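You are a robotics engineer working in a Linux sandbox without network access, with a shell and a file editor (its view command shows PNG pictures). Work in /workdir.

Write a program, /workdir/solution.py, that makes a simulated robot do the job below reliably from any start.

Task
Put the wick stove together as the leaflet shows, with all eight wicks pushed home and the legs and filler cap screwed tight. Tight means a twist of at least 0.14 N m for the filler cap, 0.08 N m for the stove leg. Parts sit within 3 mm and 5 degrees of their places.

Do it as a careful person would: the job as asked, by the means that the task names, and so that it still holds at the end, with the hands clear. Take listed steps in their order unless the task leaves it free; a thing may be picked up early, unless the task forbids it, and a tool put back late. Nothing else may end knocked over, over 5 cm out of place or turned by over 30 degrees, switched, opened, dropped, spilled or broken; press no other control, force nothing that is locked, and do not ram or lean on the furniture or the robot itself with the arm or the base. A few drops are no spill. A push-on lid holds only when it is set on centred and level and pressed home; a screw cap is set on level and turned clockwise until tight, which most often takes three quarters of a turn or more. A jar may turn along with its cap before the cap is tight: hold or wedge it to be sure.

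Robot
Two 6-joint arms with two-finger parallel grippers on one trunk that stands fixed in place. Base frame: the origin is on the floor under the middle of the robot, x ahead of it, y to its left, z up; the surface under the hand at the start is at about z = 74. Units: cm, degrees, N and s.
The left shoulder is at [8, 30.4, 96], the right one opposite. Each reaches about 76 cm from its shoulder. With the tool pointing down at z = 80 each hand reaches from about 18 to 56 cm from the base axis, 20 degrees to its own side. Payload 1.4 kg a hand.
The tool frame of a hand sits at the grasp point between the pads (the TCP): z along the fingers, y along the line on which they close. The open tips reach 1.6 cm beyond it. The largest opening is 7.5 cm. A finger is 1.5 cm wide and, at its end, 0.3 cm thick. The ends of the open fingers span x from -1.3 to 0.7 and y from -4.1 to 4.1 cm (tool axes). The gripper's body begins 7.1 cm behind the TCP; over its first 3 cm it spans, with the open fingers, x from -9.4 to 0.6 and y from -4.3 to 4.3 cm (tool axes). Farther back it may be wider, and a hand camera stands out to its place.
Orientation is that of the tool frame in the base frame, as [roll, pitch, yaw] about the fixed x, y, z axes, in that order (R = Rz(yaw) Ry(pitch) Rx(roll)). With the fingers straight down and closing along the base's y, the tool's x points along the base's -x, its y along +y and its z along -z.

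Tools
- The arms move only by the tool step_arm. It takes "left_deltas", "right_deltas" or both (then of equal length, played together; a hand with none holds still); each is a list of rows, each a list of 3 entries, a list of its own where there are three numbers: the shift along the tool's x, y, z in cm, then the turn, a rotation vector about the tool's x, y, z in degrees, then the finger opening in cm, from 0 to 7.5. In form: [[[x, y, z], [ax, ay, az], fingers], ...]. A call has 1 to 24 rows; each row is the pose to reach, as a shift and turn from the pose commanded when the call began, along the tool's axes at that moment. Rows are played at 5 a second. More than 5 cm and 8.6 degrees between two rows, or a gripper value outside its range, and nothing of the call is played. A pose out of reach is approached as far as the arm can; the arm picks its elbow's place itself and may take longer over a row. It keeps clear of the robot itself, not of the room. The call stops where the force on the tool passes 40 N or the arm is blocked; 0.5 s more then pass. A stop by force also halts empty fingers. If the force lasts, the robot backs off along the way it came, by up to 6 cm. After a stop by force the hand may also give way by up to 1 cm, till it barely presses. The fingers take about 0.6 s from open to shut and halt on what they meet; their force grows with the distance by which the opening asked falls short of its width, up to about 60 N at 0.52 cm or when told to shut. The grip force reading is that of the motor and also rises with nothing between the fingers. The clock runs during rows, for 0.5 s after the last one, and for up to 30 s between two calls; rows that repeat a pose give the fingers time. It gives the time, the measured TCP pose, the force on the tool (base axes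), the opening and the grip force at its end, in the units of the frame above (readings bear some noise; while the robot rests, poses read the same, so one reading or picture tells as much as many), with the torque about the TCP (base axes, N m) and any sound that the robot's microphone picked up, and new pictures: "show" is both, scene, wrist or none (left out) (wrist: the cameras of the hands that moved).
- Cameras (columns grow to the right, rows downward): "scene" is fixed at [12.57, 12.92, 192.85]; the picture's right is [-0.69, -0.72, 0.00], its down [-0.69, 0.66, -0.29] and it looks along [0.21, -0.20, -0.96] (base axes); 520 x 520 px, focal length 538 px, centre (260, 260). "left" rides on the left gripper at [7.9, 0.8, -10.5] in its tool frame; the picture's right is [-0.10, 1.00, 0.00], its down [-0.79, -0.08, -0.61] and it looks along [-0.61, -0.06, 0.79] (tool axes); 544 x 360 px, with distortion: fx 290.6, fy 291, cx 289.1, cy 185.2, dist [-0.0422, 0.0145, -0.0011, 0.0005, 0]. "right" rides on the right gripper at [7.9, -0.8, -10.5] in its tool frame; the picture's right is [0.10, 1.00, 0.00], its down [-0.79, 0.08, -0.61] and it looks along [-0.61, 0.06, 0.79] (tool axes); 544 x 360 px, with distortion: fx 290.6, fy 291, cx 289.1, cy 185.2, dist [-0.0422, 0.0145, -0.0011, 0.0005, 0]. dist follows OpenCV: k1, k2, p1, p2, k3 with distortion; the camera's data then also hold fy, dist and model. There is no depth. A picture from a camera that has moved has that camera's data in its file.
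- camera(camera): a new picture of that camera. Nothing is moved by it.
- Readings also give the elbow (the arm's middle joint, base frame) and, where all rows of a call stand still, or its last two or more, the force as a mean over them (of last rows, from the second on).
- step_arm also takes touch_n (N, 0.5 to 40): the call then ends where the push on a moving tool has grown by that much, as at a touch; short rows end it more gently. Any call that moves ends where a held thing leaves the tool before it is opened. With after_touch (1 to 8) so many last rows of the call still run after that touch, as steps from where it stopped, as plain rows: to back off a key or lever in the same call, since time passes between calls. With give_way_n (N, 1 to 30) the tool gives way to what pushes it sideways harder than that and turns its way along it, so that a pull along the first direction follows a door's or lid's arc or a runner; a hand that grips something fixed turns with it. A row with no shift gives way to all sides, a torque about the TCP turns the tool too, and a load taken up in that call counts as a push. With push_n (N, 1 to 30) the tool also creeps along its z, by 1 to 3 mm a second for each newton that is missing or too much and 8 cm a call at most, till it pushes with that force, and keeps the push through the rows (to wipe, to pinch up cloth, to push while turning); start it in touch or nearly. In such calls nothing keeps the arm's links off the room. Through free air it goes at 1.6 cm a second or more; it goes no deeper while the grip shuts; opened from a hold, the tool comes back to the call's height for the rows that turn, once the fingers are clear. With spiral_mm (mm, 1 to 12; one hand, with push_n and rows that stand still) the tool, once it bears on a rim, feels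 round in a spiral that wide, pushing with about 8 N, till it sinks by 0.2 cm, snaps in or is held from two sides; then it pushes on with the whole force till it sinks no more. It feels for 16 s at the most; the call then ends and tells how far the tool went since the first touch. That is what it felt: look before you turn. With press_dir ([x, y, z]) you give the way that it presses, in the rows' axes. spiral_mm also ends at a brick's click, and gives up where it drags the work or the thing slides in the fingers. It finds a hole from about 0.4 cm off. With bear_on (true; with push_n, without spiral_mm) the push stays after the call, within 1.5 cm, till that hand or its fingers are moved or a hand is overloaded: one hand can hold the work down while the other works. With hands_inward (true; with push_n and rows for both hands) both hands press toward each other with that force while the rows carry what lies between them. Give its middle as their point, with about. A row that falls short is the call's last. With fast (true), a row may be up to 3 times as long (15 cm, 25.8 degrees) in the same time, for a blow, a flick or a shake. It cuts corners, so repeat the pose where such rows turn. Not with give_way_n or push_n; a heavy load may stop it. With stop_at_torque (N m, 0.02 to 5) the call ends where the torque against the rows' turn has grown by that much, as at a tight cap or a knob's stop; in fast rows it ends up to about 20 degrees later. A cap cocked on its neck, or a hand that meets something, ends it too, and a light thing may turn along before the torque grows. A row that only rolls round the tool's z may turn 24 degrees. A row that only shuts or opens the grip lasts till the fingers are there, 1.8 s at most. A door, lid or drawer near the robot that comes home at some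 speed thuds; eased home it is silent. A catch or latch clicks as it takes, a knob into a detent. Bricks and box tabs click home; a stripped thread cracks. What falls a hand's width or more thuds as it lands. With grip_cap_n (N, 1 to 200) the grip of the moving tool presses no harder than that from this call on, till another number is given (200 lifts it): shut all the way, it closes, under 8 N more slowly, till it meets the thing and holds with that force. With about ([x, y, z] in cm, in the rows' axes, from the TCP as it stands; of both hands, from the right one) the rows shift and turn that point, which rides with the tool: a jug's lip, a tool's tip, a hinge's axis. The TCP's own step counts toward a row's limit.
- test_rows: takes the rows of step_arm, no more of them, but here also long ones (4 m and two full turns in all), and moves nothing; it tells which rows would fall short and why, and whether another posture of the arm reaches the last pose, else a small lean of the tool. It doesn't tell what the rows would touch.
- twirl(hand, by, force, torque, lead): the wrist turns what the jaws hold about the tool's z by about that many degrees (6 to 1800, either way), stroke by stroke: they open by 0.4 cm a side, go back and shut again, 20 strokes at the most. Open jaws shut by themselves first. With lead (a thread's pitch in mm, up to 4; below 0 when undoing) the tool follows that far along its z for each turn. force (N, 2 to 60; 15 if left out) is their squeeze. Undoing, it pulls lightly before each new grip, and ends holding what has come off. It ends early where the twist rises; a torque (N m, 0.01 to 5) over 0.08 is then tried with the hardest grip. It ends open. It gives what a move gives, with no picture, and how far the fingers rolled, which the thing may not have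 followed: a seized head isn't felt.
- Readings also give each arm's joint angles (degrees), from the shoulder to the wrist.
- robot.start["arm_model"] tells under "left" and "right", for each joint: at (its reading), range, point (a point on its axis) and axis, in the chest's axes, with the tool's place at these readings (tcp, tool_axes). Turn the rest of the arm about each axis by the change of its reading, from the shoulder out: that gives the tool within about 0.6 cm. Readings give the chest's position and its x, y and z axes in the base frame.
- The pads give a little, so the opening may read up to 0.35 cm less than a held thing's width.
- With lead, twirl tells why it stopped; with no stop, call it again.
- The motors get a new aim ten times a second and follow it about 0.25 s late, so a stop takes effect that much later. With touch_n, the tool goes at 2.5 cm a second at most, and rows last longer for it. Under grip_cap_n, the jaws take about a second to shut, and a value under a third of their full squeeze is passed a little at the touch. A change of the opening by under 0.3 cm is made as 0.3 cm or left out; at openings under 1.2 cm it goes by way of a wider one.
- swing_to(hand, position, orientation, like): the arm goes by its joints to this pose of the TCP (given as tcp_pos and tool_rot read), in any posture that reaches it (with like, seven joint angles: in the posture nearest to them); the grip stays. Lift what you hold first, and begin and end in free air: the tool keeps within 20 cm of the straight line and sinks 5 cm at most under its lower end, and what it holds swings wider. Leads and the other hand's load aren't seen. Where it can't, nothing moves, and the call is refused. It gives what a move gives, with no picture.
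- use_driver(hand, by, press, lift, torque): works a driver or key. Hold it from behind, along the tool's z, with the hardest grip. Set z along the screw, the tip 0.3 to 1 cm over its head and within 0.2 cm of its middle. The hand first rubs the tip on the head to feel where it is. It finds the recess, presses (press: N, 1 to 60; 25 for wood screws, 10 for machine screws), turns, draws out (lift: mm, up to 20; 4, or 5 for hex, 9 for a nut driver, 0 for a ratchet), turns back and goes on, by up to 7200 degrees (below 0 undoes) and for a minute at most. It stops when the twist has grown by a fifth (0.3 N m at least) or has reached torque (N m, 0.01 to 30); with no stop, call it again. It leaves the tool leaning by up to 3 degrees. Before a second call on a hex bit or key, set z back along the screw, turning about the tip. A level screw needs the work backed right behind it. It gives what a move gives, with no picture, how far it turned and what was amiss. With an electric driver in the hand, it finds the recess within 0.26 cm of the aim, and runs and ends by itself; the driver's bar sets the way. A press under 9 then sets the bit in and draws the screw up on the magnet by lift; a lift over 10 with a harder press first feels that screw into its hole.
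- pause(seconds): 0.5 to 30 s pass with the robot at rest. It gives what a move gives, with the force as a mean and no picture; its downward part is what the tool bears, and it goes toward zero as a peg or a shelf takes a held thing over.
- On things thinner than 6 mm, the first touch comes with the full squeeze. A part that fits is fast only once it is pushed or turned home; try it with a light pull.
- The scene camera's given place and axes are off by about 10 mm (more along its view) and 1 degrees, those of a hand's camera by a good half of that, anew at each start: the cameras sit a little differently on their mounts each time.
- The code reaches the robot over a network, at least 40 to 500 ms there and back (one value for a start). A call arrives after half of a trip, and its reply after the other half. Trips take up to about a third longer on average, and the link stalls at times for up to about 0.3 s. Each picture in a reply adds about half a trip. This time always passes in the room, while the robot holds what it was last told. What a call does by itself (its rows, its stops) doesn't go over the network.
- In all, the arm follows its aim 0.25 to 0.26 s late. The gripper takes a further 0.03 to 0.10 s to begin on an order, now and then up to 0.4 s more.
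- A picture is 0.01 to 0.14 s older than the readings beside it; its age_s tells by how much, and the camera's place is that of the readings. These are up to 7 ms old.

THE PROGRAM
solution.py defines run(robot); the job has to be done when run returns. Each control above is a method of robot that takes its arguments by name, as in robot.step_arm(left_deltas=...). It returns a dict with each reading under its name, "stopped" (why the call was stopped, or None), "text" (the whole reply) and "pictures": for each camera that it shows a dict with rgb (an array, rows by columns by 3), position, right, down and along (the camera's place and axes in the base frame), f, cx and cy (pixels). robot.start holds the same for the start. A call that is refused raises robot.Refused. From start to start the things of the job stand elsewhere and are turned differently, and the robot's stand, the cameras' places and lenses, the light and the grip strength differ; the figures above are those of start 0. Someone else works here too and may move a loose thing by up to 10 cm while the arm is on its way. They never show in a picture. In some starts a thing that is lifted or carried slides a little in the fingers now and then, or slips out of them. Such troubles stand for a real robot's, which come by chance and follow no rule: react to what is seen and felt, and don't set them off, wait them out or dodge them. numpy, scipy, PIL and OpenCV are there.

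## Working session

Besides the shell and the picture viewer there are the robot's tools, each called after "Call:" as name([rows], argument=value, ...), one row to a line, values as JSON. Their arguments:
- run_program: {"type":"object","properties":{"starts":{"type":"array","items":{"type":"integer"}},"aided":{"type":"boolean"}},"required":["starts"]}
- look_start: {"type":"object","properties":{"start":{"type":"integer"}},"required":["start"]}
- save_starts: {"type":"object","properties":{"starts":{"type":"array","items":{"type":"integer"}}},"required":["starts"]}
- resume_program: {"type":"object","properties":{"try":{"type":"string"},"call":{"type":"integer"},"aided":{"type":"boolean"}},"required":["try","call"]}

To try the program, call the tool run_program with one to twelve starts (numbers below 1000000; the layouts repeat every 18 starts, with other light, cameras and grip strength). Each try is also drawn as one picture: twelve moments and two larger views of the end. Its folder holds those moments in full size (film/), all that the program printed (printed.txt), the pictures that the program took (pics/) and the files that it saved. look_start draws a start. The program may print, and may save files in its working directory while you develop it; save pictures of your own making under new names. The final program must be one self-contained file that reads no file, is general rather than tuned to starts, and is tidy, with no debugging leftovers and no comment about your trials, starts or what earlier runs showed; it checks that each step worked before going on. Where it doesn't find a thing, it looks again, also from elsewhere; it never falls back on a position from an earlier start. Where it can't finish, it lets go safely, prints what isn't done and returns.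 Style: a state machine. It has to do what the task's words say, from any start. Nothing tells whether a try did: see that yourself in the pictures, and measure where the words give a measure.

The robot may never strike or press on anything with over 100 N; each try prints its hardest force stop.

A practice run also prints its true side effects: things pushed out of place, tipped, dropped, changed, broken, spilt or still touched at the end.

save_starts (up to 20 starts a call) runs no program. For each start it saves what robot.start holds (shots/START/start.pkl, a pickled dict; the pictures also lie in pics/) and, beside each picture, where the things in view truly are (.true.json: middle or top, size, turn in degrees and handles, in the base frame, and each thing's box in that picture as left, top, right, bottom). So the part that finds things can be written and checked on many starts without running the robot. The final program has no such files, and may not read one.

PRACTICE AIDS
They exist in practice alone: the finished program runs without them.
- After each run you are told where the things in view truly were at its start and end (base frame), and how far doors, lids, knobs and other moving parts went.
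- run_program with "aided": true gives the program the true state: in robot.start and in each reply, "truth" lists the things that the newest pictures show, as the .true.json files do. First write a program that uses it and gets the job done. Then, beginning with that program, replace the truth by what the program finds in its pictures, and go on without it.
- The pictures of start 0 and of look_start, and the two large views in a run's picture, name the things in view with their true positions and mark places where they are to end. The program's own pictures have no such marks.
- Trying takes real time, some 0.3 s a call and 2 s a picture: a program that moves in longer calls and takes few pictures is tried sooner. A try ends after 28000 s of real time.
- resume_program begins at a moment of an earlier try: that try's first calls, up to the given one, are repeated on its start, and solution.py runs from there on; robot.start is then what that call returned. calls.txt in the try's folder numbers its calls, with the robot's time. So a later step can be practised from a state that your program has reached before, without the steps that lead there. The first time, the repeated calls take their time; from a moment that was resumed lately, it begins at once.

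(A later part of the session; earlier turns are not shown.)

```bash
cd /workdir && ls && wc -l src/* dev/*
```

```text
dev
pics
runs
shots
solution.py
src
start0
   193 src/10_geometry.py
   349 src/20_vision.py
   180 src/25_parts.py
   203 src/30_hands.py
   132 src/35_room.py
   206 src/50_handling.py
    82 dev/base.py
     6 dev/build.py
    17 dev/e1.py
    28 dev/e2.py
    45 dev/e3.py
    25 dev/e4.py
    83 dev/fit0.py
    23 dev/fits.py
    20 dev/geo.py
    75 dev/hooks.py
     2 dev/l.sh
    71 dev/lib.py
     4 dev/log.sh
    12 dev/mont.py
    19 dev/show.py
    12 dev/summ.py
    30 dev/t_err.py
    25 dev/t_err2.py
    37 dev/t_fing.py
    33 dev/t_fing2.py
     7 dev/t_parts.py
    34 dev/t_parts2.py
    18 dev/t_parts3.py
    19 dev/t_rest.py
    42 dev/t_tank.py
    13 dev/t_tank2.py
    15 dev/t_tank3.py
    83 dev/x0.py
    56 dev/x1.py
    17 dev/x2.py
  2216 total
```

```bash
cd /workdir && cat src/10_geometry.py src/20_vision.py
```

```text
"""Puts a wick stove together with two arms, guided by the scene camera and the hand cameras.

Every part is a small 3D model whose edges are fitted to the pictures. The tank serves as the
target on which the arms are calibrated, and each part is steered onto its seat by eye.
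Units: cm, degrees, N. Poses are 4 x 4 matrices in the robot's base frame.
"""
import copy
import heapq
import itertools

import cv2
import numpy as np
from scipy.optimize import least_squares
from scipy.spatial.distance import cdist
from scipy.spatial.transform import Rotation

# ---------------------------------------------------------------------------------------------
# Poses
# ---------------------------------------------------------------------------------------------

UP = np.array([0.0, 0.0, 1.0])
TABLE = 74.0
BOARD = 75.0


def sind(a):
    return np.sin(np.radians(a))


def cosd(a):
    return np.cos(np.radians(a))


def heading(v):
    return float(np.degrees(np.arctan2(v[1], v[0])))


def wrap(angle, period=360.0):
    return (angle + period / 2) % period - period / 2


def norm(v):
    return np.linalg.norm(v, axis=-1)


def unit(v):
    v = np.asarray(v, float)
    return v / np.maximum(norm(v), 1e-9)[..., None]


def rot_x(a):
    c, s = cosd(a), sind(a)
    return np.array([[1, 0, 0], [0, c, -s], [0, s, c]])


def rot_y(a):
    c, s = cosd(a), sind(a)
    return np.array([[c, 0, s], [0, 1, 0], [-s, 0, c]])


def rot_z(a):
    c, s = cosd(a), sind(a)
    return np.array([[c, -s, 0], [s, c, 0], [0, 0, 1]])


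def from_rotvec(w):
    return cv2.Rodrigues(np.radians(np.asarray(w, float)))[0]


def to_rotvec(R):
    return Rotation.from_matrix(R[:3, :3]).as_rotvec(degrees=True)


def turn_onto(a, b):
    """The smallest rotation that takes direction a to direction b."""
    axis = np.cross(a, b)
    return from_rotvec(unit(axis) * np.degrees(np.arctan2(norm(axis), np.dot(a, b))))


def pose(p=(0, 0, 0), R=None):
    T = np.eye(4)
    T[:3, 3] = p
    if R is not None:
        T[:3, :3] = R
    return T


def inverse(T):
    return pose(-T[:3, :3].T @ T[:3, 3], T[:3, :3].T)


def apply(T, X):
    return np.asarray(X, float) @ T[:3, :3].T + T[:3, 3]


def about(point, R):
    """The motion that turns by R about a point."""
    point = np.asarray(point, float)
    return pose(point - R @ point, R)


def shifted(T, by):
    return pose(by) @ T


def raised(T, by):
    return shifted(T, by * UP)


def between(A, B, share):
    turn = to_rotvec(B[:3, :3] @ A[:3, :3].T)
    return pose(A[:3, 3] + share * (B[:3, 3] - A[:3, 3]), from_rotvec(share * turn) @ A[:3, :3])


def gap(A, B):
    """Distance and angle between two poses."""
    return float(norm(A[:3, 3] - B[:3, 3])), float(norm(to_rotvec(A[:3, :3] @ B[:3, :3].T)))


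def tilt(T):
    return float(np.degrees(np.arccos(np.clip(T[2, 2], -1, 1))))


def polar(radius, angle, z=0.0):
    return np.array([radius * cosd(angle), radius * sind(angle), z])


FINGERS_DOWN = np.diag([-1.0, 1.0, -1.0])


def tool_rotation(yaw, pitch=0.0):
    """The tool looking towards yaw, its fingers leaning forward by pitch and closing level."""
    return rot_z(yaw) @ rot_y(-pitch) @ FINGERS_DOWN


# ---------------------------------------------------------------------------------------------
# Arm kinematics
# ---------------------------------------------------------------------------------------------

MIRROR = {"right": 1.0, "left": -1.0}
UPPER_ARM, FOREARM, ELBOW_BEND, WRIST_LINK = 26.40, 25.22, 13.76, 7.44
WRIST_IN_TOOL = np.array([-4.41, 0.0, -16.59])
JOINT_LOW = np.array([-148.0, -88.0, 2.0, -88.0, 2.0, -118.0])
JOINT_HIGH = np.array([173.0, 118.0, 175.0, 88.0, 178.0, 118.0])


def arm_root(side):
    return np.array([6.0, -30.0 * MIRROR[side], 96.0])


def bearing(side, point):
    return heading(np.asarray(point[:2]) - arm_root(side)[:2])


def arm_points(side, q):
    """Shoulder, elbow, end of the forearm and wrist centre for the joint angles q."""
    slopes = np.array([q[1], q[1] + q[2] - ELBOW_BEND, q[1] + q[2] + q[3]])
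    lengths = np.array([UPPER_ARM, FOREARM, WRIST_LINK])
    out = 2.0 + np.r_[0.0, np.cumsum(lengths * sind(slopes))]
    height = np.r_[0.0, np.cumsum(lengths * cosd(slopes))]
    yaw = MIRROR[side] * q[0]
    return arm_root(side) + np.stack([out * cosd(yaw), out * sind(yaw), height], 1)


def forward(side, q):
    m = MIRROR[side]
    R = (rot_z(m * q[0]) @ rot_y(q[1] + q[2] + q[3] - 180) @ rot_x(m * (90 - q[4]))
         @ rot_z(-m * q[5]) @ FINGERS_DOWN)
    return pose(arm_points(side, q)[3] - R @ WRIST_IN_TOOL, R)


def backward(side, T):
    """Joint angles for a tool pose, and their leeway in degrees (below 0: out of reach)."""
    m = MIRROR[side]
    wrist = apply(T, WRIST_IN_TOOL) - arm_root(side)
    yaw = heading(wrist)
    M = rot_z(-yaw) @ T[:3, :3] @ FINGERS_DOWN
    slope = 180 + np.degrees(np.arctan2(M[0, 2], M[2, 2]))
    lean = np.degrees(np.arcsin(np.clip(-M[1, 2], -1, 1)))
    roll = np.degrees(np.arctan2(M[1, 0], M[1, 1]))
    out = np.hypot(wrist[0], wrist[1]) - 2.0 - WRIST_LINK * sind(slope)
    height = wrist[2] - WRIST_LINK * cosd(slope)
    span = np.hypot(out, height)
    cosine = (span ** 2 - UPPER_ARM ** 2 - FOREARM ** 2) / (2 * UPPER_ARM * FOREARM)
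    bend = np.degrees(np.arccos(np.clip(cosine, -1, 1)))
    shoulder = np.degrees(np.arctan2(out, height)
                          - np.arctan2(FOREARM * sind(bend), UPPER_ARM + FOREARM * cosd(bend)))
    elbow = bend + ELBOW_BEND
    q = np.array([m * yaw, shoulder, elbow, slope - shoulder - elbow, 90 - m * lean, -m * roll])
    stretch = 5.0 * (UPPER_ARM + FOREARM - 0.3 - span)
    return q, float(min((q - JOINT_LOW).min(), (JOINT_HIGH - q).min(), stretch))


# ---------------------------------------------------------------------------------------------
# Shapes and their edges in a picture
# ---------------------------------------------------------------------------------------------

# Materials. At an edge, the one listed first tells which change of colour to look for.
(FINGER, HOLE, COTTON, RED, GREEN, BRASS, PAPER, LIP, BORE, INSIDE, IRON, MESH, STEEL, WOOD,
 NOTHING) = range(15)
CONTRAST = {FINGER: (-0.5, -0.5, -0.5), HOLE: (-0.6, -0.4, 0.0), COTTON: (0.0, 0.0, 1.0),
            RED: (0.6, -1.0, 0.0), GREEN: (-1.0, 0.9, 0.0), BRASS: (0.45, 0.35, -1.0),
            PAPER: (0.3, 0.3, 0.3), LIP: (0.4, 0.4, 0.4), INSIDE: (-0.4, -0.4, -0.2),
            IRON: (-0.5, -0.5, 0.0), MESH: (-0.4, -0.4, -0.2), WOOD: (1.0, -0.3, -0.7)}
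BRIGHT_LINE = (0.0, 0.0, 0.0, 1.0)


def contrast_table():
    table = np.zeros((NOTHING + 1, NOTHING + 1, 4), np.float32)
    for a, b in itertools.combinations(range(NOTHING + 1), 2):
        table[a, b, :3] = (-1.0, 0.5, 0.5) if (a, b) == (GREEN, BRASS) else CONTRAST.get(a, 0.0)
        table[b, a] = -table[a, b]
    return table


EDGE_CONTRAST = contrast_table()


class Shape:
    """Turned surfaces with axes along z, and flat faces, each of some material."""

    def __init__(self, step=0.3):
        self.step = step
        self.cones = np.zeros((0, 8))
        self.triangles = np.zeros((0, 3, 3))
        self.triangle_material = np.zeros(0, int)
        self.creases = np.zeros((0, 6))
        self.glints = np.zeros((0, 6))

    def circle(self, radius, z, at=(0, 0)):
        count = int(np.clip(2 * np.pi * radius / self.step, 14, 100))
        a = np.arange(count) * 360.0 / count
        return np.stack([at[0] + radius * cosd(a), at[1] + radius * sind(a), z + 0 * a,
                         -sind(a), cosd(a), 0 * a], 1)

    def bead(self, radius, z):
        """Adds a rolled rim, which shows as a bright line."""
        self.glints = np.vstack([self.glints, self.circle(radius, z)])
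        return self

    def turned(self, profile, material, at=(0, 0), inner=None, creased=True):
        """Adds the surface of a profile of (radius, z), listed from the foot up and inwards."""
        for (r0, z0), (r1, z1) in zip(profile, profile[1:]):
            z1 += 1e-3 * (z0 == z1)
            row = [at[0], at[1], r0, z0, r1, z1, material, material if inner is None else inner]
            self.cones = np.vstack([self.cones, row])
        self.creases = np.vstack([self.creases] + [self.circle(r, z, at) for r, z in profile if r and creased])
        return self

    def face(self, corners, material):
        """Adds a flat face; all of it must be in sight from its first corner."""
        P = np.array(corners, float)
        fan = [[P[0], P[i], P[i + 1]] for i in range(1, len(P) - 1)]
        self.triangles = np.concatenate([self.triangles, fan])
        self.triangle_material = np.r_[self.triangle_material, [material] * len(fan)]
        for a, b in zip(P, np.roll(P, -1, 0)):
            count = int(np.clip(round(norm(b - a) / self.step), 1, 40))
            share = (np.arange(count)[:, None] + 0.5) / count
            line = np.c_[a + share * (b - a), np.tile(unit(b - a), (count, 1))]
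            self.creases = np.vstack([self.creases, line])
        self.creases = self.creases[np.unique(self.creases[:, :3].round(3), axis=0, return_index=True)[1]]
        return self

    def loft(self, sections, material):
        """Adds the solid that joins cross-sections with equally many corners."""
        self.face(sections[0], material).face(sections[-1], material)
        for A, B in zip(sections, sections[1:]):
            for i in range(len(A)):
                self.face([A[i - 1], A[i], B[i], B[i - 1]], material)
        return self

    def box(self, low, high, material, T=np.eye(4)):
        plan = [(low[0], low[1]), (high[0], low[1]), (high[0], high[1]), (low[0], high[1])]
        return self.loft([apply(T, [(x, y, z) for x, y in plan]) for z in (low[2], high[2])], material)

    def cast(self, eye, rays):
        """Distance to, and material of, what each ray meets first."""
        depths, materials = [np.full((len(rays), 1), 1e6)], [np.full((len(rays), 1), NOTHING)]
        if len(self.cones):
            cx, cy, r0, z0, r1, z1, outer, inner = self.cones.T
            slope = (r1 - r0) / (z1 - z0)
            ox, oy, r = eye[0] - cx, eye[1] - cy, r0 + slope * (eye[2] - z0)
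            dx, dy, dz = rays[:, :1], rays[:, 1:2], rays[:, 2:]
            a = dx * dx + dy * dy - (slope * dz) ** 2
            b = ox * dx + oy * dy - r * slope * dz
            square = b * b - a * (ox * ox + oy * oy - r * r)
            root = np.sqrt(np.maximum(square, 0))
            for sign, material in ((-1, outer), (1, inner)):
                t = (sign * root - b) / a
                z = eye[2] + t * dz
                depths.append(np.where((square > 0) & (t > 0) & ((z - z0) * (z - z1) <= 0), t, np.inf))
                materials.append(np.broadcast_to(material.astype(int), t.shape))
        if len(self.triangles):
            V = self.triangles - eye
            normals = np.cross(V, np.roll(V, -1, 1))
            volume = (V[:, 0] * normals[:, 1]).sum(1)
            sides = np.einsum("rk,tek->ert", rays, normals * np.sign(volume)[:, None, None])
            depths.append(np.where(sides.min(0) >= 0, np.abs(volume) / (sides.sum(0) + 1e-12), np.inf))
            materials.append(np.broadcast_to(self.triangle_material, depths[-1].shape))
        depths, materials = np.hstack(depths), np.hstack(materials)
        first = np.arange(len(rays)), depths.argmin(1)
        return depths[first], materials[first]

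    def outline(self, eye):
        """Points and directions of all glints, all creases and the turned surfaces' flanks."""
        lines = [self.glints, self.creases]
        for cx, cy, r0, z0, r1, z1, _, _ in self.cones:
            count = int(abs(z1 - z0) / self.step)
            slope = (r1 - r0) / (z1 - z0)
            cosine = (r0 + slope * (eye[2] - z0)) / np.hypot(eye[0] - cx, eye[1] - cy)
            if count == 0 or abs(cosine) >= 1:
                continue
            share = (np.arange(count)[:, None] + 0.5) / count
            for sign in (-1, 1):
                a = heading(eye - (cx, cy, 0)) + sign * np.degrees(np.arccos(cosine))
                foot, top = polar(r0, a, z0), polar(r1, a, z1)
                lines.append(np.c_[(cx, cy, 0) + foot + share * (top - foot),
                                   np.tile(unit(top - foot), (count, 1))])
        lines = np.vstack(lines)
        return lines[:, :3], lines[:, 3:]


class Body:
    """A shape at a pose."""

    def __init__(self, shape, T):
        self.shape, self.T = shape, T

    @property
    def place(self):
        return self.T[:3, 3]

    def cast(self, eye, rays):
        return self.shape.cast(apply(inverse(self.T), eye), rays @ self.T[:3, :3])


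class Shot:
    """A picture, the pose T of its camera, and the robot's own parts that show in it."""

    def __init__(self, picture, T=None, fingers=()):
        self.rgb = cv2.GaussianBlur(np.asarray(picture["rgb"], np.float32), (0, 0), 0.7)
        self.focal = np.array([picture["f"], picture.get("fy", picture["f"])], float)
        self.centre = np.array([picture["cx"], picture["cy"]], float)
        self.lens = np.array(picture.get("dist", np.zeros(5)), float)
        self.size = np.array(self.rgb.shape[1::-1])
        self.T = stated_camera(picture) if T is None else T
        self.fingers = [(f.shape, inverse(self.T) @ f.T) for f in fingers]
        light = cv2.GaussianBlur(self.rgb.mean(2), (0, 0), 4)[..., None] + 40
        self.slopes = [cv2.Sobel(self.rgb, cv2.CV_32F, *d) * 20 / light for d in ((1, 0), (0, 1))]
        self.relief = self.rgb.min(2) * 100 / light[..., 0]

    @property
    def eye(self):
        return self.T[:3, 3]

    def from_pose(self, T, fingers=()):
        """The same picture with its camera at another pose."""
        shot = copy.copy(self)
        shot.T, shot.fingers = T, [(f.shape, inverse(T) @ f.T) for f in fingers]
        return shot

    def own_parts(self):
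        return [Body(shape, self.T @ T) for shape, T in self.fingers]

    def project(self, X):
        Y = apply(inverse(self.T), X)
        depth = np.maximum(Y[..., 2], 0.1)
        x, y = Y[..., 0] / depth, Y[..., 1] / depth
        k1, k2, p1, p2, _ = self.lens
        r2 = x * x + y * y
        gain = 1 + k1 * r2 + k2 * r2 * r2
        bent = np.stack([x * gain + 2 * p1 * x * y + p2 * (r2 + 2 * x * x),
                         y * gain + 2 * p2 * x * y + p1 * (r2 + 2 * y * y)], -1)
        return bent * self.focal + self.centre

    def rays(self, pixels):
        flat = (np.asarray(pixels, float).reshape(-1, 1, 2) - self.centre) / self.focal
        flat = cv2.undistortPoints(flat, np.eye(3), self.lens)[:, 0] if len(flat) else flat[:, 0]
        return unit(np.c_[flat, np.ones(len(flat))]) @ self.T[:3, :3].T

    def on_level(self, pixels, z):
        rays = self.rays(pixels)
        return self.eye + rays * ((z - self.eye[2]) / rays[:, 2])[:, None]

    def shows(self, pixels, margin=3):
        return ((pixels > margin) & (pixels < self.size - 1 - margin)).all(-1)

    def edge_strength(self, pixels, normals, contrast):
        """How well the picture at pixels [edge, trial] shows each edge's change of colour."""
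        sx, sy = (sample(s, pixels) for s in self.slopes)
        across = sx * normals[:, None, :1] + sy * normals[:, None, 1:]
        known = np.abs(contrast).sum(1)[:, None] > 0
        strength = np.where(known, (across * contrast[:, None, :3]).sum(-1), 0.6 * norm(across))
        glint = contrast[:, 3] > 0
        if glint.any():
            a, b, c = (sample(self.relief, pixels[glint] + d * normals[glint, None]) for d in (-2, 0, 2))
            strength[glint] = b - 0.5 * (a + c) - 0.25 * np.abs(a - c)
        return strength


def stated_camera(picture):
    U, _, Vt = np.linalg.svd(np.stack([picture["right"], picture["down"], picture["along"]], 1))
    return pose(picture["position"], U @ Vt)


def sample(image, pixels):
    """Image values at pixels [n, m, 2]; 0 outside the image."""
    pixels = np.clip(pixels, -9, 9999).astype(np.float32)
    return cv2.remap(image, pixels[..., 0], pixels[..., 1], cv2.INTER_LINEAR)


def cast_all(bodies, eye, rays):
    depths, materials = (np.array(v) for v in zip(*[b.cast(eye, rays) for b in bodies]))
    first = depths.argmin(0), np.arange(len(rays))
    return depths[first], materials[first]


class Edges:
    """The points at which some bodies should show an edge in a shot."""

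    def __init__(self, shot, bodies, others=()):
        self.shot = shot
        scene = [*bodies, *others, *shot.own_parts()]
        outlines = [(b.T, *b.shape.outline(apply(inverse(b.T), shot.eye))) for b in bodies]
        X = np.vstack([apply(T, points) for T, points, _ in outlines])
        along = np.vstack([directions @ T[:3, :3].T for T, _, directions in outlines])
        glint = np.concatenate([np.arange(len(o[1])) < len(b.shape.glints) for b, o in zip(bodies, outlines)])
        keep = shot.shows(shot.project(X))
        X, along, glint = X[keep], along[keep], glint[keep]
        keep = cast_all(scene, shot.eye, unit(X - shot.eye))[0] > norm(X - shot.eye) - 0.06
        X, along, glint = X[keep], along[keep], glint[keep]
        pixels = shot.project(X)
        normals = unit((shot.project(X + 0.01 * along) - pixels)[:, ::-1] * (1, -1))
        probes = pixels + np.array([-1.6, -0.1, 0.1, 1.6])[:, None, None] * normals
        m = cast_all(scene, shot.eye, shot.rays(probes))[1].reshape(4, -1)
        keep = (m[0] == m[1]) & (m[2] == m[3]) & (m[1] != m[2]) | glint
        if shot.fingers:
            keep &= m.min(0) != FINGER
        self.X, self.normals = X[keep], normals[keep]
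        self.contrast = np.where(glint[:, None], BRIGHT_LINE, EDGE_CONTRAST[m[2], m[1]])[keep]

    def __len__(self):
        return len(self.X)

    def scores(self, pixels):
        """Mean clipped edge strength for trial places pixels [edge, trial]."""
        return np.clip(self.shot.edge_strength(pixels, self.normals, self.contrast), -10, 25).mean(0)

    def best_shift(self, reach):
        """The shift of the whole outline in the picture that matches best."""
        steps = np.arange(-reach, reach + 1, 2.0 if reach > 12 else 1.0)
        shifts = np.stack(np.meshgrid(steps, steps), -1).reshape(-1, 2)
        scores = self.scores(self.shot.project(self.X)[:, None] + shifts)
        return shifts[np.argmax(scores * (1 - 0.1 * (norm(shifts) / reach) ** 2))]

    def search(self, pixels, reach):
        """The strongest edge near each of the pixels along its normal: place and strength."""
        steps = np.arange(-reach - 0.5, reach + 0.51, 0.5)
        trials = pixels[:, None] + steps[:, None] * self.normals[:, None]
        strength = self.shot.edge_strength(trials, self.normals, self.contrast)
        i = np.clip((strength * np.exp(-0.5 * (steps / reach) ** 2)).argmax(1), 1, len(steps) - 2)
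        a, b, c = (strength[np.arange(len(i)), i + k] for k in (-1, 0, 1))
        offset = steps[i] + 0.5 * np.clip(0.5 * (a - c) / np.minimum(a - 2 * b + c, -1e-6), -1, 1)
        return pixels + offset[:, None] * self.normals, b


class Fit:
    """The outcome of a fit: the motion that it made, and how well the edges then agree."""

    def __init__(self, motion, agreement, points):
        self.motion, self.agreement, self.points = motion, agreement, points

    def good(self, agreement=0.5, points=15):
        return self.agreement >= agreement and self.points >= points


def fit(shots, bodies, spread, others=(), frame=None, jump=0, reaches=(5, 3.5, 2.5, 2, 2)):
    """Moves the bodies together till their edges lie on those in the shots.

    spread: how far they may be off, as three shifts along and three turns about frame's axes.
    jump: how far off they may be in the pictures, in pixels, if more than the first reach.
    """
    frame = pose(bodies[0].place) if frame is None else frame
    start = [b.T for b in bodies]
    spread, x = np.asarray(spread, float), np.zeros(6)
    motion, agreement, count = np.eye(4), 0.0, 0
    for turn, reach in enumerate(reaches):
        if turn in (0, 1, 3):
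            sets = [e for e in (Edges(s, bodies, others) for s in shots) if len(e) >= 4]
            local = [apply(inverse(motion @ frame), e.X) for e in sets]
        if not sets:
            return Fit(motion, 0.0, 0)
        targets, weights = [], []
        for e, P in zip(sets, local):
            shift = e.best_shift(jump) if jump and turn == 0 else 0.0
            found, strength = e.search(e.shot.project(apply(motion @ frame, P)) + shift, reach)
            targets.append(found)
            weights.append(np.clip((strength - 2) / 10, 0, 1) / max(1.0, len(e) / 60))
        weights = np.concatenate(weights)
        for inner in range(4):
            F = motion @ frame
            rows, errors = [], []
            for e, P, found in zip(sets, local, targets):
                X = apply(F, P)
                pixels = e.shot.project(X)
                pull = np.stack([((e.shot.project(X + 0.01 * axis) - pixels) * e.normals).sum(1) / 0.01
                                 for axis in F[:3, :3].T], 1)
                rows.append(np.c_[pull, np.radians(np.cross(P, pull))])
                errors.append(((found - pixels) * e.normals).sum(1))
            J, errors = np.vstack(rows), np.concatenate(errors)
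            tolerance = max(0.8, reach / 4) + (jump if turn == inner == 0 else 0)
            w = weights / (1 + (errors / tolerance) ** 2) / 0.7 ** 2
            x += np.linalg.solve(J.T @ (J * w[:, None]) + np.diag(spread ** -2),
                                 J.T @ (w * errors) - x / spread ** 2)
            motion = frame @ pose(x[:3], from_rotvec(x[3:])) @ inverse(frame)
        for b, T in zip(bodies, start):
            b.T = motion @ T
        count = len(errors)
        agreement = float(np.mean((np.abs(errors) < 1.2) & (weights > 0.25 * weights.max())))
    return Fit(motion, agreement, count)



def match(shots, bodies, spread, enough=0.7, tries=5, frame=None, **options):
    """Fits from several starting poses within the spread and keeps the best outcome."""
    frame = pose(bodies[0].place) if frame is None else frame
    start, best = [b.T for b in bodies], Fit(np.eye(4), -1.0, 0)
    chance = np.random.default_rng(1)
    for attempt in range(tries):
        x = chance.uniform(-1, 1, 6) * spread * (attempt > 0)
        nudge = frame @ pose(x[:3], from_rotvec(x[3:])) @ inverse(frame)
        for b, T in zip(bodies, start):
            b.T = nudge @ T
        outcome = fit(shots, bodies, spread, frame=nudge @ frame, **options)
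        if outcome.agreement > best.agreement:
            best = Fit(outcome.motion @ nudge, outcome.agreement, outcome.points)
        if best.agreement >= enough:
            break
    for b, T in zip(bodies, start):
        b.T = best.motion @ T
    return best
```

```bash
cd /workdir && cat src/25_parts.py src/30_hands.py
```

```text
# ---------------------------------------------------------------------------------------------
# The gripper and the parts. A part's frame lies in the middle of its foot, z up.
# ---------------------------------------------------------------------------------------------

# Cross-sections of a finger: front (x, z), back (x, z), and its inner and outer face's y.
FINGER_SECTIONS = [((0.53, 1.63), (-0.77, 1.46), 0.0, 0.28), ((0.54, -1.05), (-3.1, -1.14), 0.09, 0.75),
                   ((0.54, -4.92), (-5.77, -4.13), 0.33, 2.36), ((0.54, -6.0), (-8.2, -5.9), 0.42, 2.43)]
FINGER_SHAPES = {
    side: Shape(0.2).loft([[(xf, side * inner, zf), (xf, side * outer, zf),
                            (xb, side * (inner + 0.1), zb), (xb, side * inner, zb)]
                           for (xf, zf), (xb, zb), inner, outer in FINGER_SECTIONS], FINGER)
    for side in (-1, 1)}
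WIDEST = 7.5
PALM = Shape().box((-9.4, -7, -14), (0.9, 7, -5.6), FINGER)


def gripper_bodies(tool, opening):
    fingers = [Body(shape, tool @ pose((0, side * opening / 2, 0))) for side, shape in FINGER_SHAPES.items()]
    return fingers + [Body(PALM, tool)]


TUBES = [polar(3.36, 22.5 + 45 * k, 10.0) for k in range(8)]
STUDS = [polar(8.6, 120 * k, 6.8) for k in range(3)]
NECK = np.array([-7.92, 0.0, 6.67])
TANK_TOP = 5.62
SLOTS = [pose(polar(8.41, 60 + 120 * k), rot_z(60 + 120 * k)) for k in range(3)]


def tank_shape():
    shape = Shape(0.35).turned([(10.07, 0.54), (9.92, 5.26), (9.35, TANK_TOP), (0, TANK_TOP)], GREEN)
    shape.turned([(5.28, TANK_TOP), (5.28, 6.25), (5.05, 6.4), (3.95, 6.4), (3.95, 7.5),
                  (2.3, 7.5), (2.3, 8.41), (0, 8.41)], STEEL)
    for x, y, z in TUBES:
        shape.turned([(0.57, 7.5), (0.57, z), (0.37, z)], BRASS, (x, y))
        shape.turned([(0.37, z), (0, z)], HOLE, (x, y))
    shape.turned([(1.05, TANK_TOP), (1.05, NECK[2]), (0.78, NECK[2])], BRASS, NECK)
    shape.turned([(0.78, NECK[2]), (0, NECK[2])], HOLE, NECK)
    for x, y, z in STUDS:
        shape.turned([(0.32, TANK_TOP), (0.32, z), (0, z)], STEEL, (x, y))
    return shape


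def sleeve_shape(radius, height):
    shape = Shape().turned([(radius - 0.1, 0), (radius - 0.1, height)], MESH, creased=False)
    shape.creases = shape.circle(radius - 0.05, 0)
    return shape.bead(radius, height)


def leg_shape():
    shape = Shape().turned([(0.65, 0), (0.65, 10.5), (0.73, 10.5), (0.73, 13)], STEEL)
    return shape.turned([(0.73, 13), (0.2, 13)], LIP).turned([(0.2, 13), (0.2, 13.9), (0, 13.9)], BORE)


def ring_shape():
    shape = Shape(0.4).turned([(6.03, 0), (10.4, 0), (10.4, 0.33), (6.33, 0.33), (6.33, 1.6),
                               (6.03, 1.6), (6.03, 0)], IRON)
    for stud, slot in zip(STUDS, SLOTS):
        shape.turned([(0.35, 0.34), (0, 0.34)], BORE, stud)
        shape.box((-1.85, -0.76, 0.33), (1.82, 0.76, 1.19), IRON, slot)
        shape.face(apply(slot, [(1.56 * x, 0.49 * y, 1.2) for x, y in ((-1, -1), (1, -1), (1, 1), (-1, 1))]), HOLE)
    return shape


def rest_shape():
    half = [(1.5, 1.48), (2.2, 2.45), (2.2, 3.03)]
    profile = half + [(-x, z) for x, z in half[::-1]] + [(-1.5, 0), (1.5, 0)]
    return Shape(0.25).loft([[(x, y, z) for x, z in profile] for y in (-0.42, 0.42)], IRON)


class Solid:
    """Upright tubes (x, y, inner radius, outer radius, foot, top) and boxes (low, high)."""

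    def __init__(self, tubes=(), boxes=()):
        self.tubes = np.array(tubes, float).reshape(-1, 6)
        self.boxes = np.array(boxes, float).reshape(-1, 2, 3)
        corners = [(np.hypot(x, y) + outer, 0, z) for x, y, _, outer, *ends in self.tubes for z in ends]
        self.extent = norm(np.array(corners + list(np.abs(self.boxes).max(1)))).max()

    def distance(self, P):
        beyond = []
        for x, y, inner, outer, foot, top in self.tubes:
            r = np.hypot(P[:, 0] - x, P[:, 1] - y)
            wall = np.maximum(r - outer, inner - r) if inner else r - outer
            beyond.append(np.stack([wall, np.maximum(foot - P[:, 2], P[:, 2] - top)], 1))
        beyond += [np.maximum(low - P, P - high) for low, high in self.boxes]
        return np.min([norm(np.maximum(d, 0)) + np.minimum(d.max(1), 0) for d in beyond], 0)

    def surface(self):
        """Points all over the outside."""
        points = []
        for x, y, _, outer, foot, top in self.tubes:
            angles = np.linspace(0, 360, int(np.clip(4 * outer, 4, 30)), endpoint=False)
            points += [polar(outer, a, z) + (x, y, 0) for a in angles
                       for z in np.linspace(foot, top, 2 + int((top - foot) / 2.5))]
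        for low, high in self.boxes:
            points += list(itertools.product(*zip(low, high)))
        return np.array(points)


class Grip:
    """A way to hold a part: the tool's pose in the part's frame, and how wide the part is there."""

    def __init__(self, point, depth, yaw, pitch, width, room=1.6, cost=0.0):
        """The fingers' middle passes through the point, and their tips end a depth below it."""
        R = tool_rotation(yaw, pitch)
        lowest = max(-(R @ corner)[2] for corner in ((0.53, 0, 1.63), (-0.77, 0, 1.46)))
        spot = min((lowest - depth) / cosd(pitch), 1.1)
        pad = np.array([-0.1 - 0.25 * (1.1 - spot), 0, spot])
        place = np.asarray(point, float) - R @ pad
        place[2] = point[2] - depth + lowest
        self.T, self.width, self.pitch = pose(place, R), width, pitch
        self.opening = min(WIDEST, width + room)
        self.cost = cost + abs(pitch - 10) / 10


class Kind:
    """What is known of a sort of part beforehand."""

    def __init__(self, name, shape, solid, grips=(), turns=15):
        self.name, self.shape, self.solid, self.grips = name, shape, solid, grips
        self.turns = [pose(R=rot_z(a)) for a in range(0, 360, turns)]
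        self.round = turns <= 15
        self.hull = solid.surface()
        self.height = self.hull[:, 2].max()
        self.radius = norm(self.hull[:, :2]).max()


class Thing(Body):
    """Something on the table."""

    def __init__(self, kind, T):
        super().__init__(kind.shape, T)
        self.kind, self.fitted, self.lost = kind, False, False

    @property
    def middle(self):
        return apply(self.T, self.kind.height / 2 * UP)


def rod(radius, height, inner=0.0):
    return Solid(tubes=[(0, 0, inner, radius, 0, height)])


def grips_across(z, depth, width, room=1.6):
    return [Grip((0, 0, z), depth, 0, pitch, width, room) for pitch in PITCHES]


def grips_on_wall(radius, z, depth, width, room, places=(90,)):
    return [Grip(polar(radius, place, z), depth, place + way, pitch, width, room)
            for place in places for way in (-90, 90) for pitch in PITCHES]


def block(name, low, high, material=None):
    return Kind(name, material and Shape(0.5).box(low, high, material), Solid(boxes=[(low, high)]), turns=360)


PITCHES = range(0, 61, 10)
RACK = block("rack", (-1.05, -14, 0), (1.05, 14, 3.5), WOOD)
TANK = Kind("tank", tank_shape(), Solid(
    [(0, 0, 0, 10, 0, TANK_TOP), (0, 0, 0, 5.3, 5, 6.4), (0, 0, 0, 3.95, 6, 10), (*NECK[:2], 0, 1.05, 5, 6.7)]
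    + [(x, y, 0, 0.32, 5, z) for x, y, z in STUDS]), turns=360)
CAP = Kind("filler cap", Shape(0.2).turned([(1.45, 0), (1.47, 1.38), (1.1, 1.59), (0, 1.6)], BRASS), rod(1.5, 1.6),
           grips_across(0.85, 0.5, 3.0))
WICK = Kind("wick", Shape().turned([(0, 0), (0.28, 0), (0.4, 0.3), (0.4, 10.2), (0.3, 10.4), (0, 10.4)], COTTON),
            rod(0.4, 10.4), grips_across(9.9, 0.4, 0.8, 1.4))
NARROW = Kind("narrow sleeve", sleeve_shape(2.62, 7.0), rod(2.65, 7.0), grips_across(6.0, 1.0, 5.2))
SPREADER = Kind("flame spreader", Shape(0.2).turned(
    [(2.3, 0), (2.3, 0.62), (2.9, 0.62), (2.9, 0.82), (0.65, 0.82), (0.65, 2.6), (0, 2.6)], BRASS),
    Solid([(0, 0, 0, 2.9, 0, 0.85), (0, 0, 0, 0.65, 0, 2.6)]), grips_across(1.85, 0.7, 1.3))
WIDE = Kind("wide sleeve", sleeve_shape(4.35, 9.8), rod(4.35, 9.8, 4.15), grips_on_wall(4.25, 8.8, 0.9, 0.2, 1.3))
CASING = Kind("casing", Shape(0.4).turned([(5.5, 0), (5.5, 12.5)], RED, inner=INSIDE),
              rod(5.6, 12.5, 5.4), grips_on_wall(5.5, 11.5, 0.8, 0.2, 1.3))
LEG = Kind("leg", leg_shape(), Solid([(0, 0, 0, 0.73, 0, 13), (0, 0, 0, 0.2, 13, 13.9)]),
           grips_across(12.0, 1.0, 1.45, 1.2))
RING = Kind("top ring", ring_shape(), Solid([(0, 0, 6.03, 10.4, 0, 0.35), (0, 0, 6.03, 6.33, 0, 1.6)]),
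            grips_on_wall(8.2, 0.25, 0.6, 4.37, 1.4, (-25, 0, 25)), turns=120)
REST = Kind("pan rest", rest_shape(), Solid(boxes=[((-1.5, -0.43, 0), (1.5, 0.43, 2)),
                                                   ((-2.2, -0.43, 1.9), (2.2, 0.43, 3.03))]),
            grips_across(2.2, 0.8, 0.85)
            + [Grip((0, 0, 2.72), 0.6, 90, pitch, 4.4, cost=1.5) for pitch in PITCHES], turns=180)
# ---------------------------------------------------------------------------------------------
# The hands
# ---------------------------------------------------------------------------------------------


class Trouble(Exception):
    """A step did not work out."""


class Link:
    """The robot, and the newest of its readings."""

    def __init__(self, robot):
        self.robot, self.state = robot, dict(robot.start)

    def call(self, control, **arguments):
        try:
            reply = getattr(self.robot, control)(**arguments)
        except self.robot.Refused as refusal:
            raise Trouble(f"{control} was refused: {refusal}") from refusal
        self.state.update(reply)
        return reply

    def picture(self, camera):
        return self.call("camera", camera=camera)["pictures"][camera]


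STIFFNESS = 22.0  # N for each cm by which the aim lies beyond what the tool touches

# An arm's errors: six joint offsets, the sag of three joints, and the tool's shift and turn.
USUAL_ERRORS = np.array([0, 0, 0, 0, 0, 0, 0.3, 0.15, 0.35, 0.1, 0, -0.2, 0, 0, 0], float)
ERROR_SPREAD = np.array([1, 1.2, 0.9, 2, 1.6, 1.6, 0.7, 0.25, 0.25, 0.15, 0.12, 0.15, 0.3, 0.3, 0.3])


def true_pose(side, read, errors):
    """Where the tool is when it reads as given."""
    q = backward(side, read)[0]
    out = norm((np.vstack([arm_points(side, q), read[:3, 3]]) - arm_root(side))[:, :2])
    hand = 0.6 * out[3] + 0.4 * out[4]
    levers = np.array([(out[1] + out[2] + 2 * hand) / 100 - 1,
                       (0.3 * out[2] + 0.7 * hand - out[1]) / 25 - 1, (hand - out[2]) / 10])
    bent = q + errors[:6] + np.r_[0, errors[6:9] * levers, 0, 0]
    return forward(side, bent) @ inverse(forward(side, q)) @ read @ pose(errors[9:12], from_rotvec(errors[12:]))


TRUNK = Solid([(6, y, 0, 7.2, 80, 99.6) for y in (-30, 30)], [((-15, -43.8, 81.8), (17.2, 43.8, 85.7))])
HAND_CORNERS = np.array([(6.9, 0, -11.8, 2.3), (-4.4, 0, -16.6, 3.6), (0, 0, 0, 3.2)]
                        + [(x, y, -5.7, 1.7) for x in (-1.0, -7.7) for y in (-4.2, 4.2)])


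def trunk_gap(T):
    """How far a hand at this pose is from where the robot guards its own trunk."""
    if T[0, 3] > 40:
        return 9.0
    return (TRUNK.distance(apply(T, HAND_CORNERS[:, :3])) - HAND_CORNERS[:, 3]).min()


def line(A, B, step=1.0, turn=4.0):
    """Poses along the straight way from A to B, without A."""
    distance, angle = gap(A, B)
    count = int(max(1, np.ceil(distance / step), np.ceil(angle / turn)))
    return [between(A, B, k / count) for k in range(1, count + 1)]


class Hand:
    """One arm with its gripper and camera. It is steered by true poses, not by readings."""

    def __init__(self, link, side):
        self.link, self.side = link, side
        self.errors = USUAL_ERRORS.copy()
        self.mount = inverse(self.read) @ stated_camera(link.state["pictures"][side])
        self.aim, self.asked = self.read, WIDEST
        self.load, self.hold, self.held_width = None, None, 0.0

    @property
    def read(self):
        turn = Rotation.from_euler("xyz", self.link.state[self.side + "_tool_rot"], degrees=True)
        return pose(self.link.state[self.side + "_tcp_pos"], turn.as_matrix())

    @property
    def tool(self):
        return true_pose(self.side, self.read, self.errors)

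    @property
    def opening(self):
        return self.link.state[self.side + "_opening"]

    @property
    def force(self):
        return np.array(self.link.state[self.side + "_force"])

    def reading_for(self, T):
        read = T
        for _ in range(2):
            read = T @ inverse(true_pose(self.side, read, self.errors)) @ read
        return read

    def joints_for(self, T):
        read = self.reading_for(T)
        q, leeway = backward(self.side, read)
        return q, min(leeway, 4 * trunk_gap(read))

    def pose_for(self, q):
        return true_pose(self.side, forward(self.side, q), self.errors)

    def shot(self):
        picture, tool = self.link.picture(self.side), self.tool
        return Shot(picture, tool @ self.mount, gripper_bodies(tool, self.opening))

    def send(self, aims, **options):
        rows = []
        for aim in aims:
            delta = inverse(self.aim) @ aim
            rows.append([delta[:3, 3].tolist(), to_rotvec(delta).tolist(), float(self.asked)])
        if "push_n" in options:
            options["press_dir"] = (-self.aim[2, :3]).tolist()
        reply = self.link.call("step_arm", **{self.side + "_deltas": rows}, **options)
        if "push_n" in options and not reply["stopped"]:
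            self.aim = raised(self.read, -options["push_n"] / STIFFNESS)
        else:
            self.aim = self.read if reply["stopped"] else aims[-1]
        if self.load:
            self.load.T = self.tool @ self.hold
        return reply["stopped"]

    def follow(self, path, step=4.0, turn=8.0, rest=0, **options):
        """Runs through the poses, at most a step and a turn in a row. Tells why it stopped."""
        fine = [self.aim]
        for T in path:
            fine += line(fine[-1], self.reading_for(T), step / 4, turn / 4)
        aims = [self.aim]
        for here, ahead in zip(fine[1:], fine[2:]):
            distance, angle = gap(aims[-1], ahead)
            if distance > step or angle > turn:
                aims.append(here)
        aims = aims[1:] + [fine[-1]] * (1 + rest)
        for first in range(0, len(aims), 24):
            stopped = self.send(aims[first:first + 24], **options)
            if stopped:
                return stopped
        return None

    def settle(self, T, size=0.25):
        """Shakes the joints' friction off with a level wiggle that dies away on the pose."""
        aim, way = self.reading_for(T), polar(size, bearing(self.side, T[:3, 3]) + 40)
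        approach = line(self.aim, aim, 2.0)[:-1]
        return self.send(approach + [shifted(aim, share * way) for share in (1, -0.8, 0.55, -0.3, 0.1, 0)])

    def glide(self, path, step=4.0, within=0.3):
        """Runs through free air and comes to rest on the last pose."""
        stopped = self.follow(path, step, rest=1)
        for attempt in range(3):
            self.check_load()
            distance, angle = gap(self.tool, path[-1])
            if stopped or distance > 3 or angle > 8:
                raise Trouble(f"the {self.side} arm was held up: {stopped}")
            if distance < within and angle < 6 * within:
                return
            if attempt:
                self.aim = self.read
            stopped = self.settle(path[-1])

    def grip(self, opening, **options):
        self.asked = float(np.clip(opening, 0, WIDEST))
        self.send([self.aim], **options)
        return self.opening

    def check_load(self):
        if self.load and self.opening < 0.5 * self.held_width:
            thing, self.load = self.load, None
            thing.lost = True
            raise Trouble(f"the {thing.kind.name} slipped out of the fingers")

    def find_mount(self, shots):
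        """Finds how the camera sits on the gripper, from the open fingers in its pictures."""
        views = [shot.from_pose(self.mount) for shot in shots]
        *fingers, palm = gripper_bodies(np.eye(4), WIDEST)
        outcome = match(views, fingers, [0.45, 0.45, 0.45, 0.4, 0.4, 0.4], 0.8, 8, pose(self.mount[:3, 3]),
                        others=[palm], jump=24, reaches=(10, 6, 4, 3, 2, 2))
        if outcome.good(0.6):
            self.mount = inverse(outcome.motion) @ self.mount
        return outcome.good(0.6)


def calibrate(hands, sightings, tank):
    """Finds the arms' errors and the tank's pose from (hand, reading, tank in its camera)."""
    def unpack(x):
        errors = dict(zip(hands, USUAL_ERRORS + x[3:].reshape(2, -1) * ERROR_SPREAD))
        return tank @ pose((x[0], x[1], 0), rot_z(x[2])), errors

    def misfit(x):
        T, errors = unpack(x)
        parts = [x[:3] / (3, 3, 6), x[3:]]
        for hand, read, seen in sightings:
            off = inverse(raised(T, 8)) @ true_pose(hand.side, read, errors[hand]) @ hand.mount @ seen
            parts += [apply(off, 8 * UP) / 0.15, to_rotvec(off) / 0.3]
        return np.concatenate(parts)

    start = np.zeros(3 + 2 * len(USUAL_ERRORS))
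    T, errors = unpack(least_squares(misfit, start, loss="soft_l1", f_scale=2, max_nfev=12, ftol=1e-3).x)
    for hand in hands:
        hand.errors = errors[hand]
    return T
```

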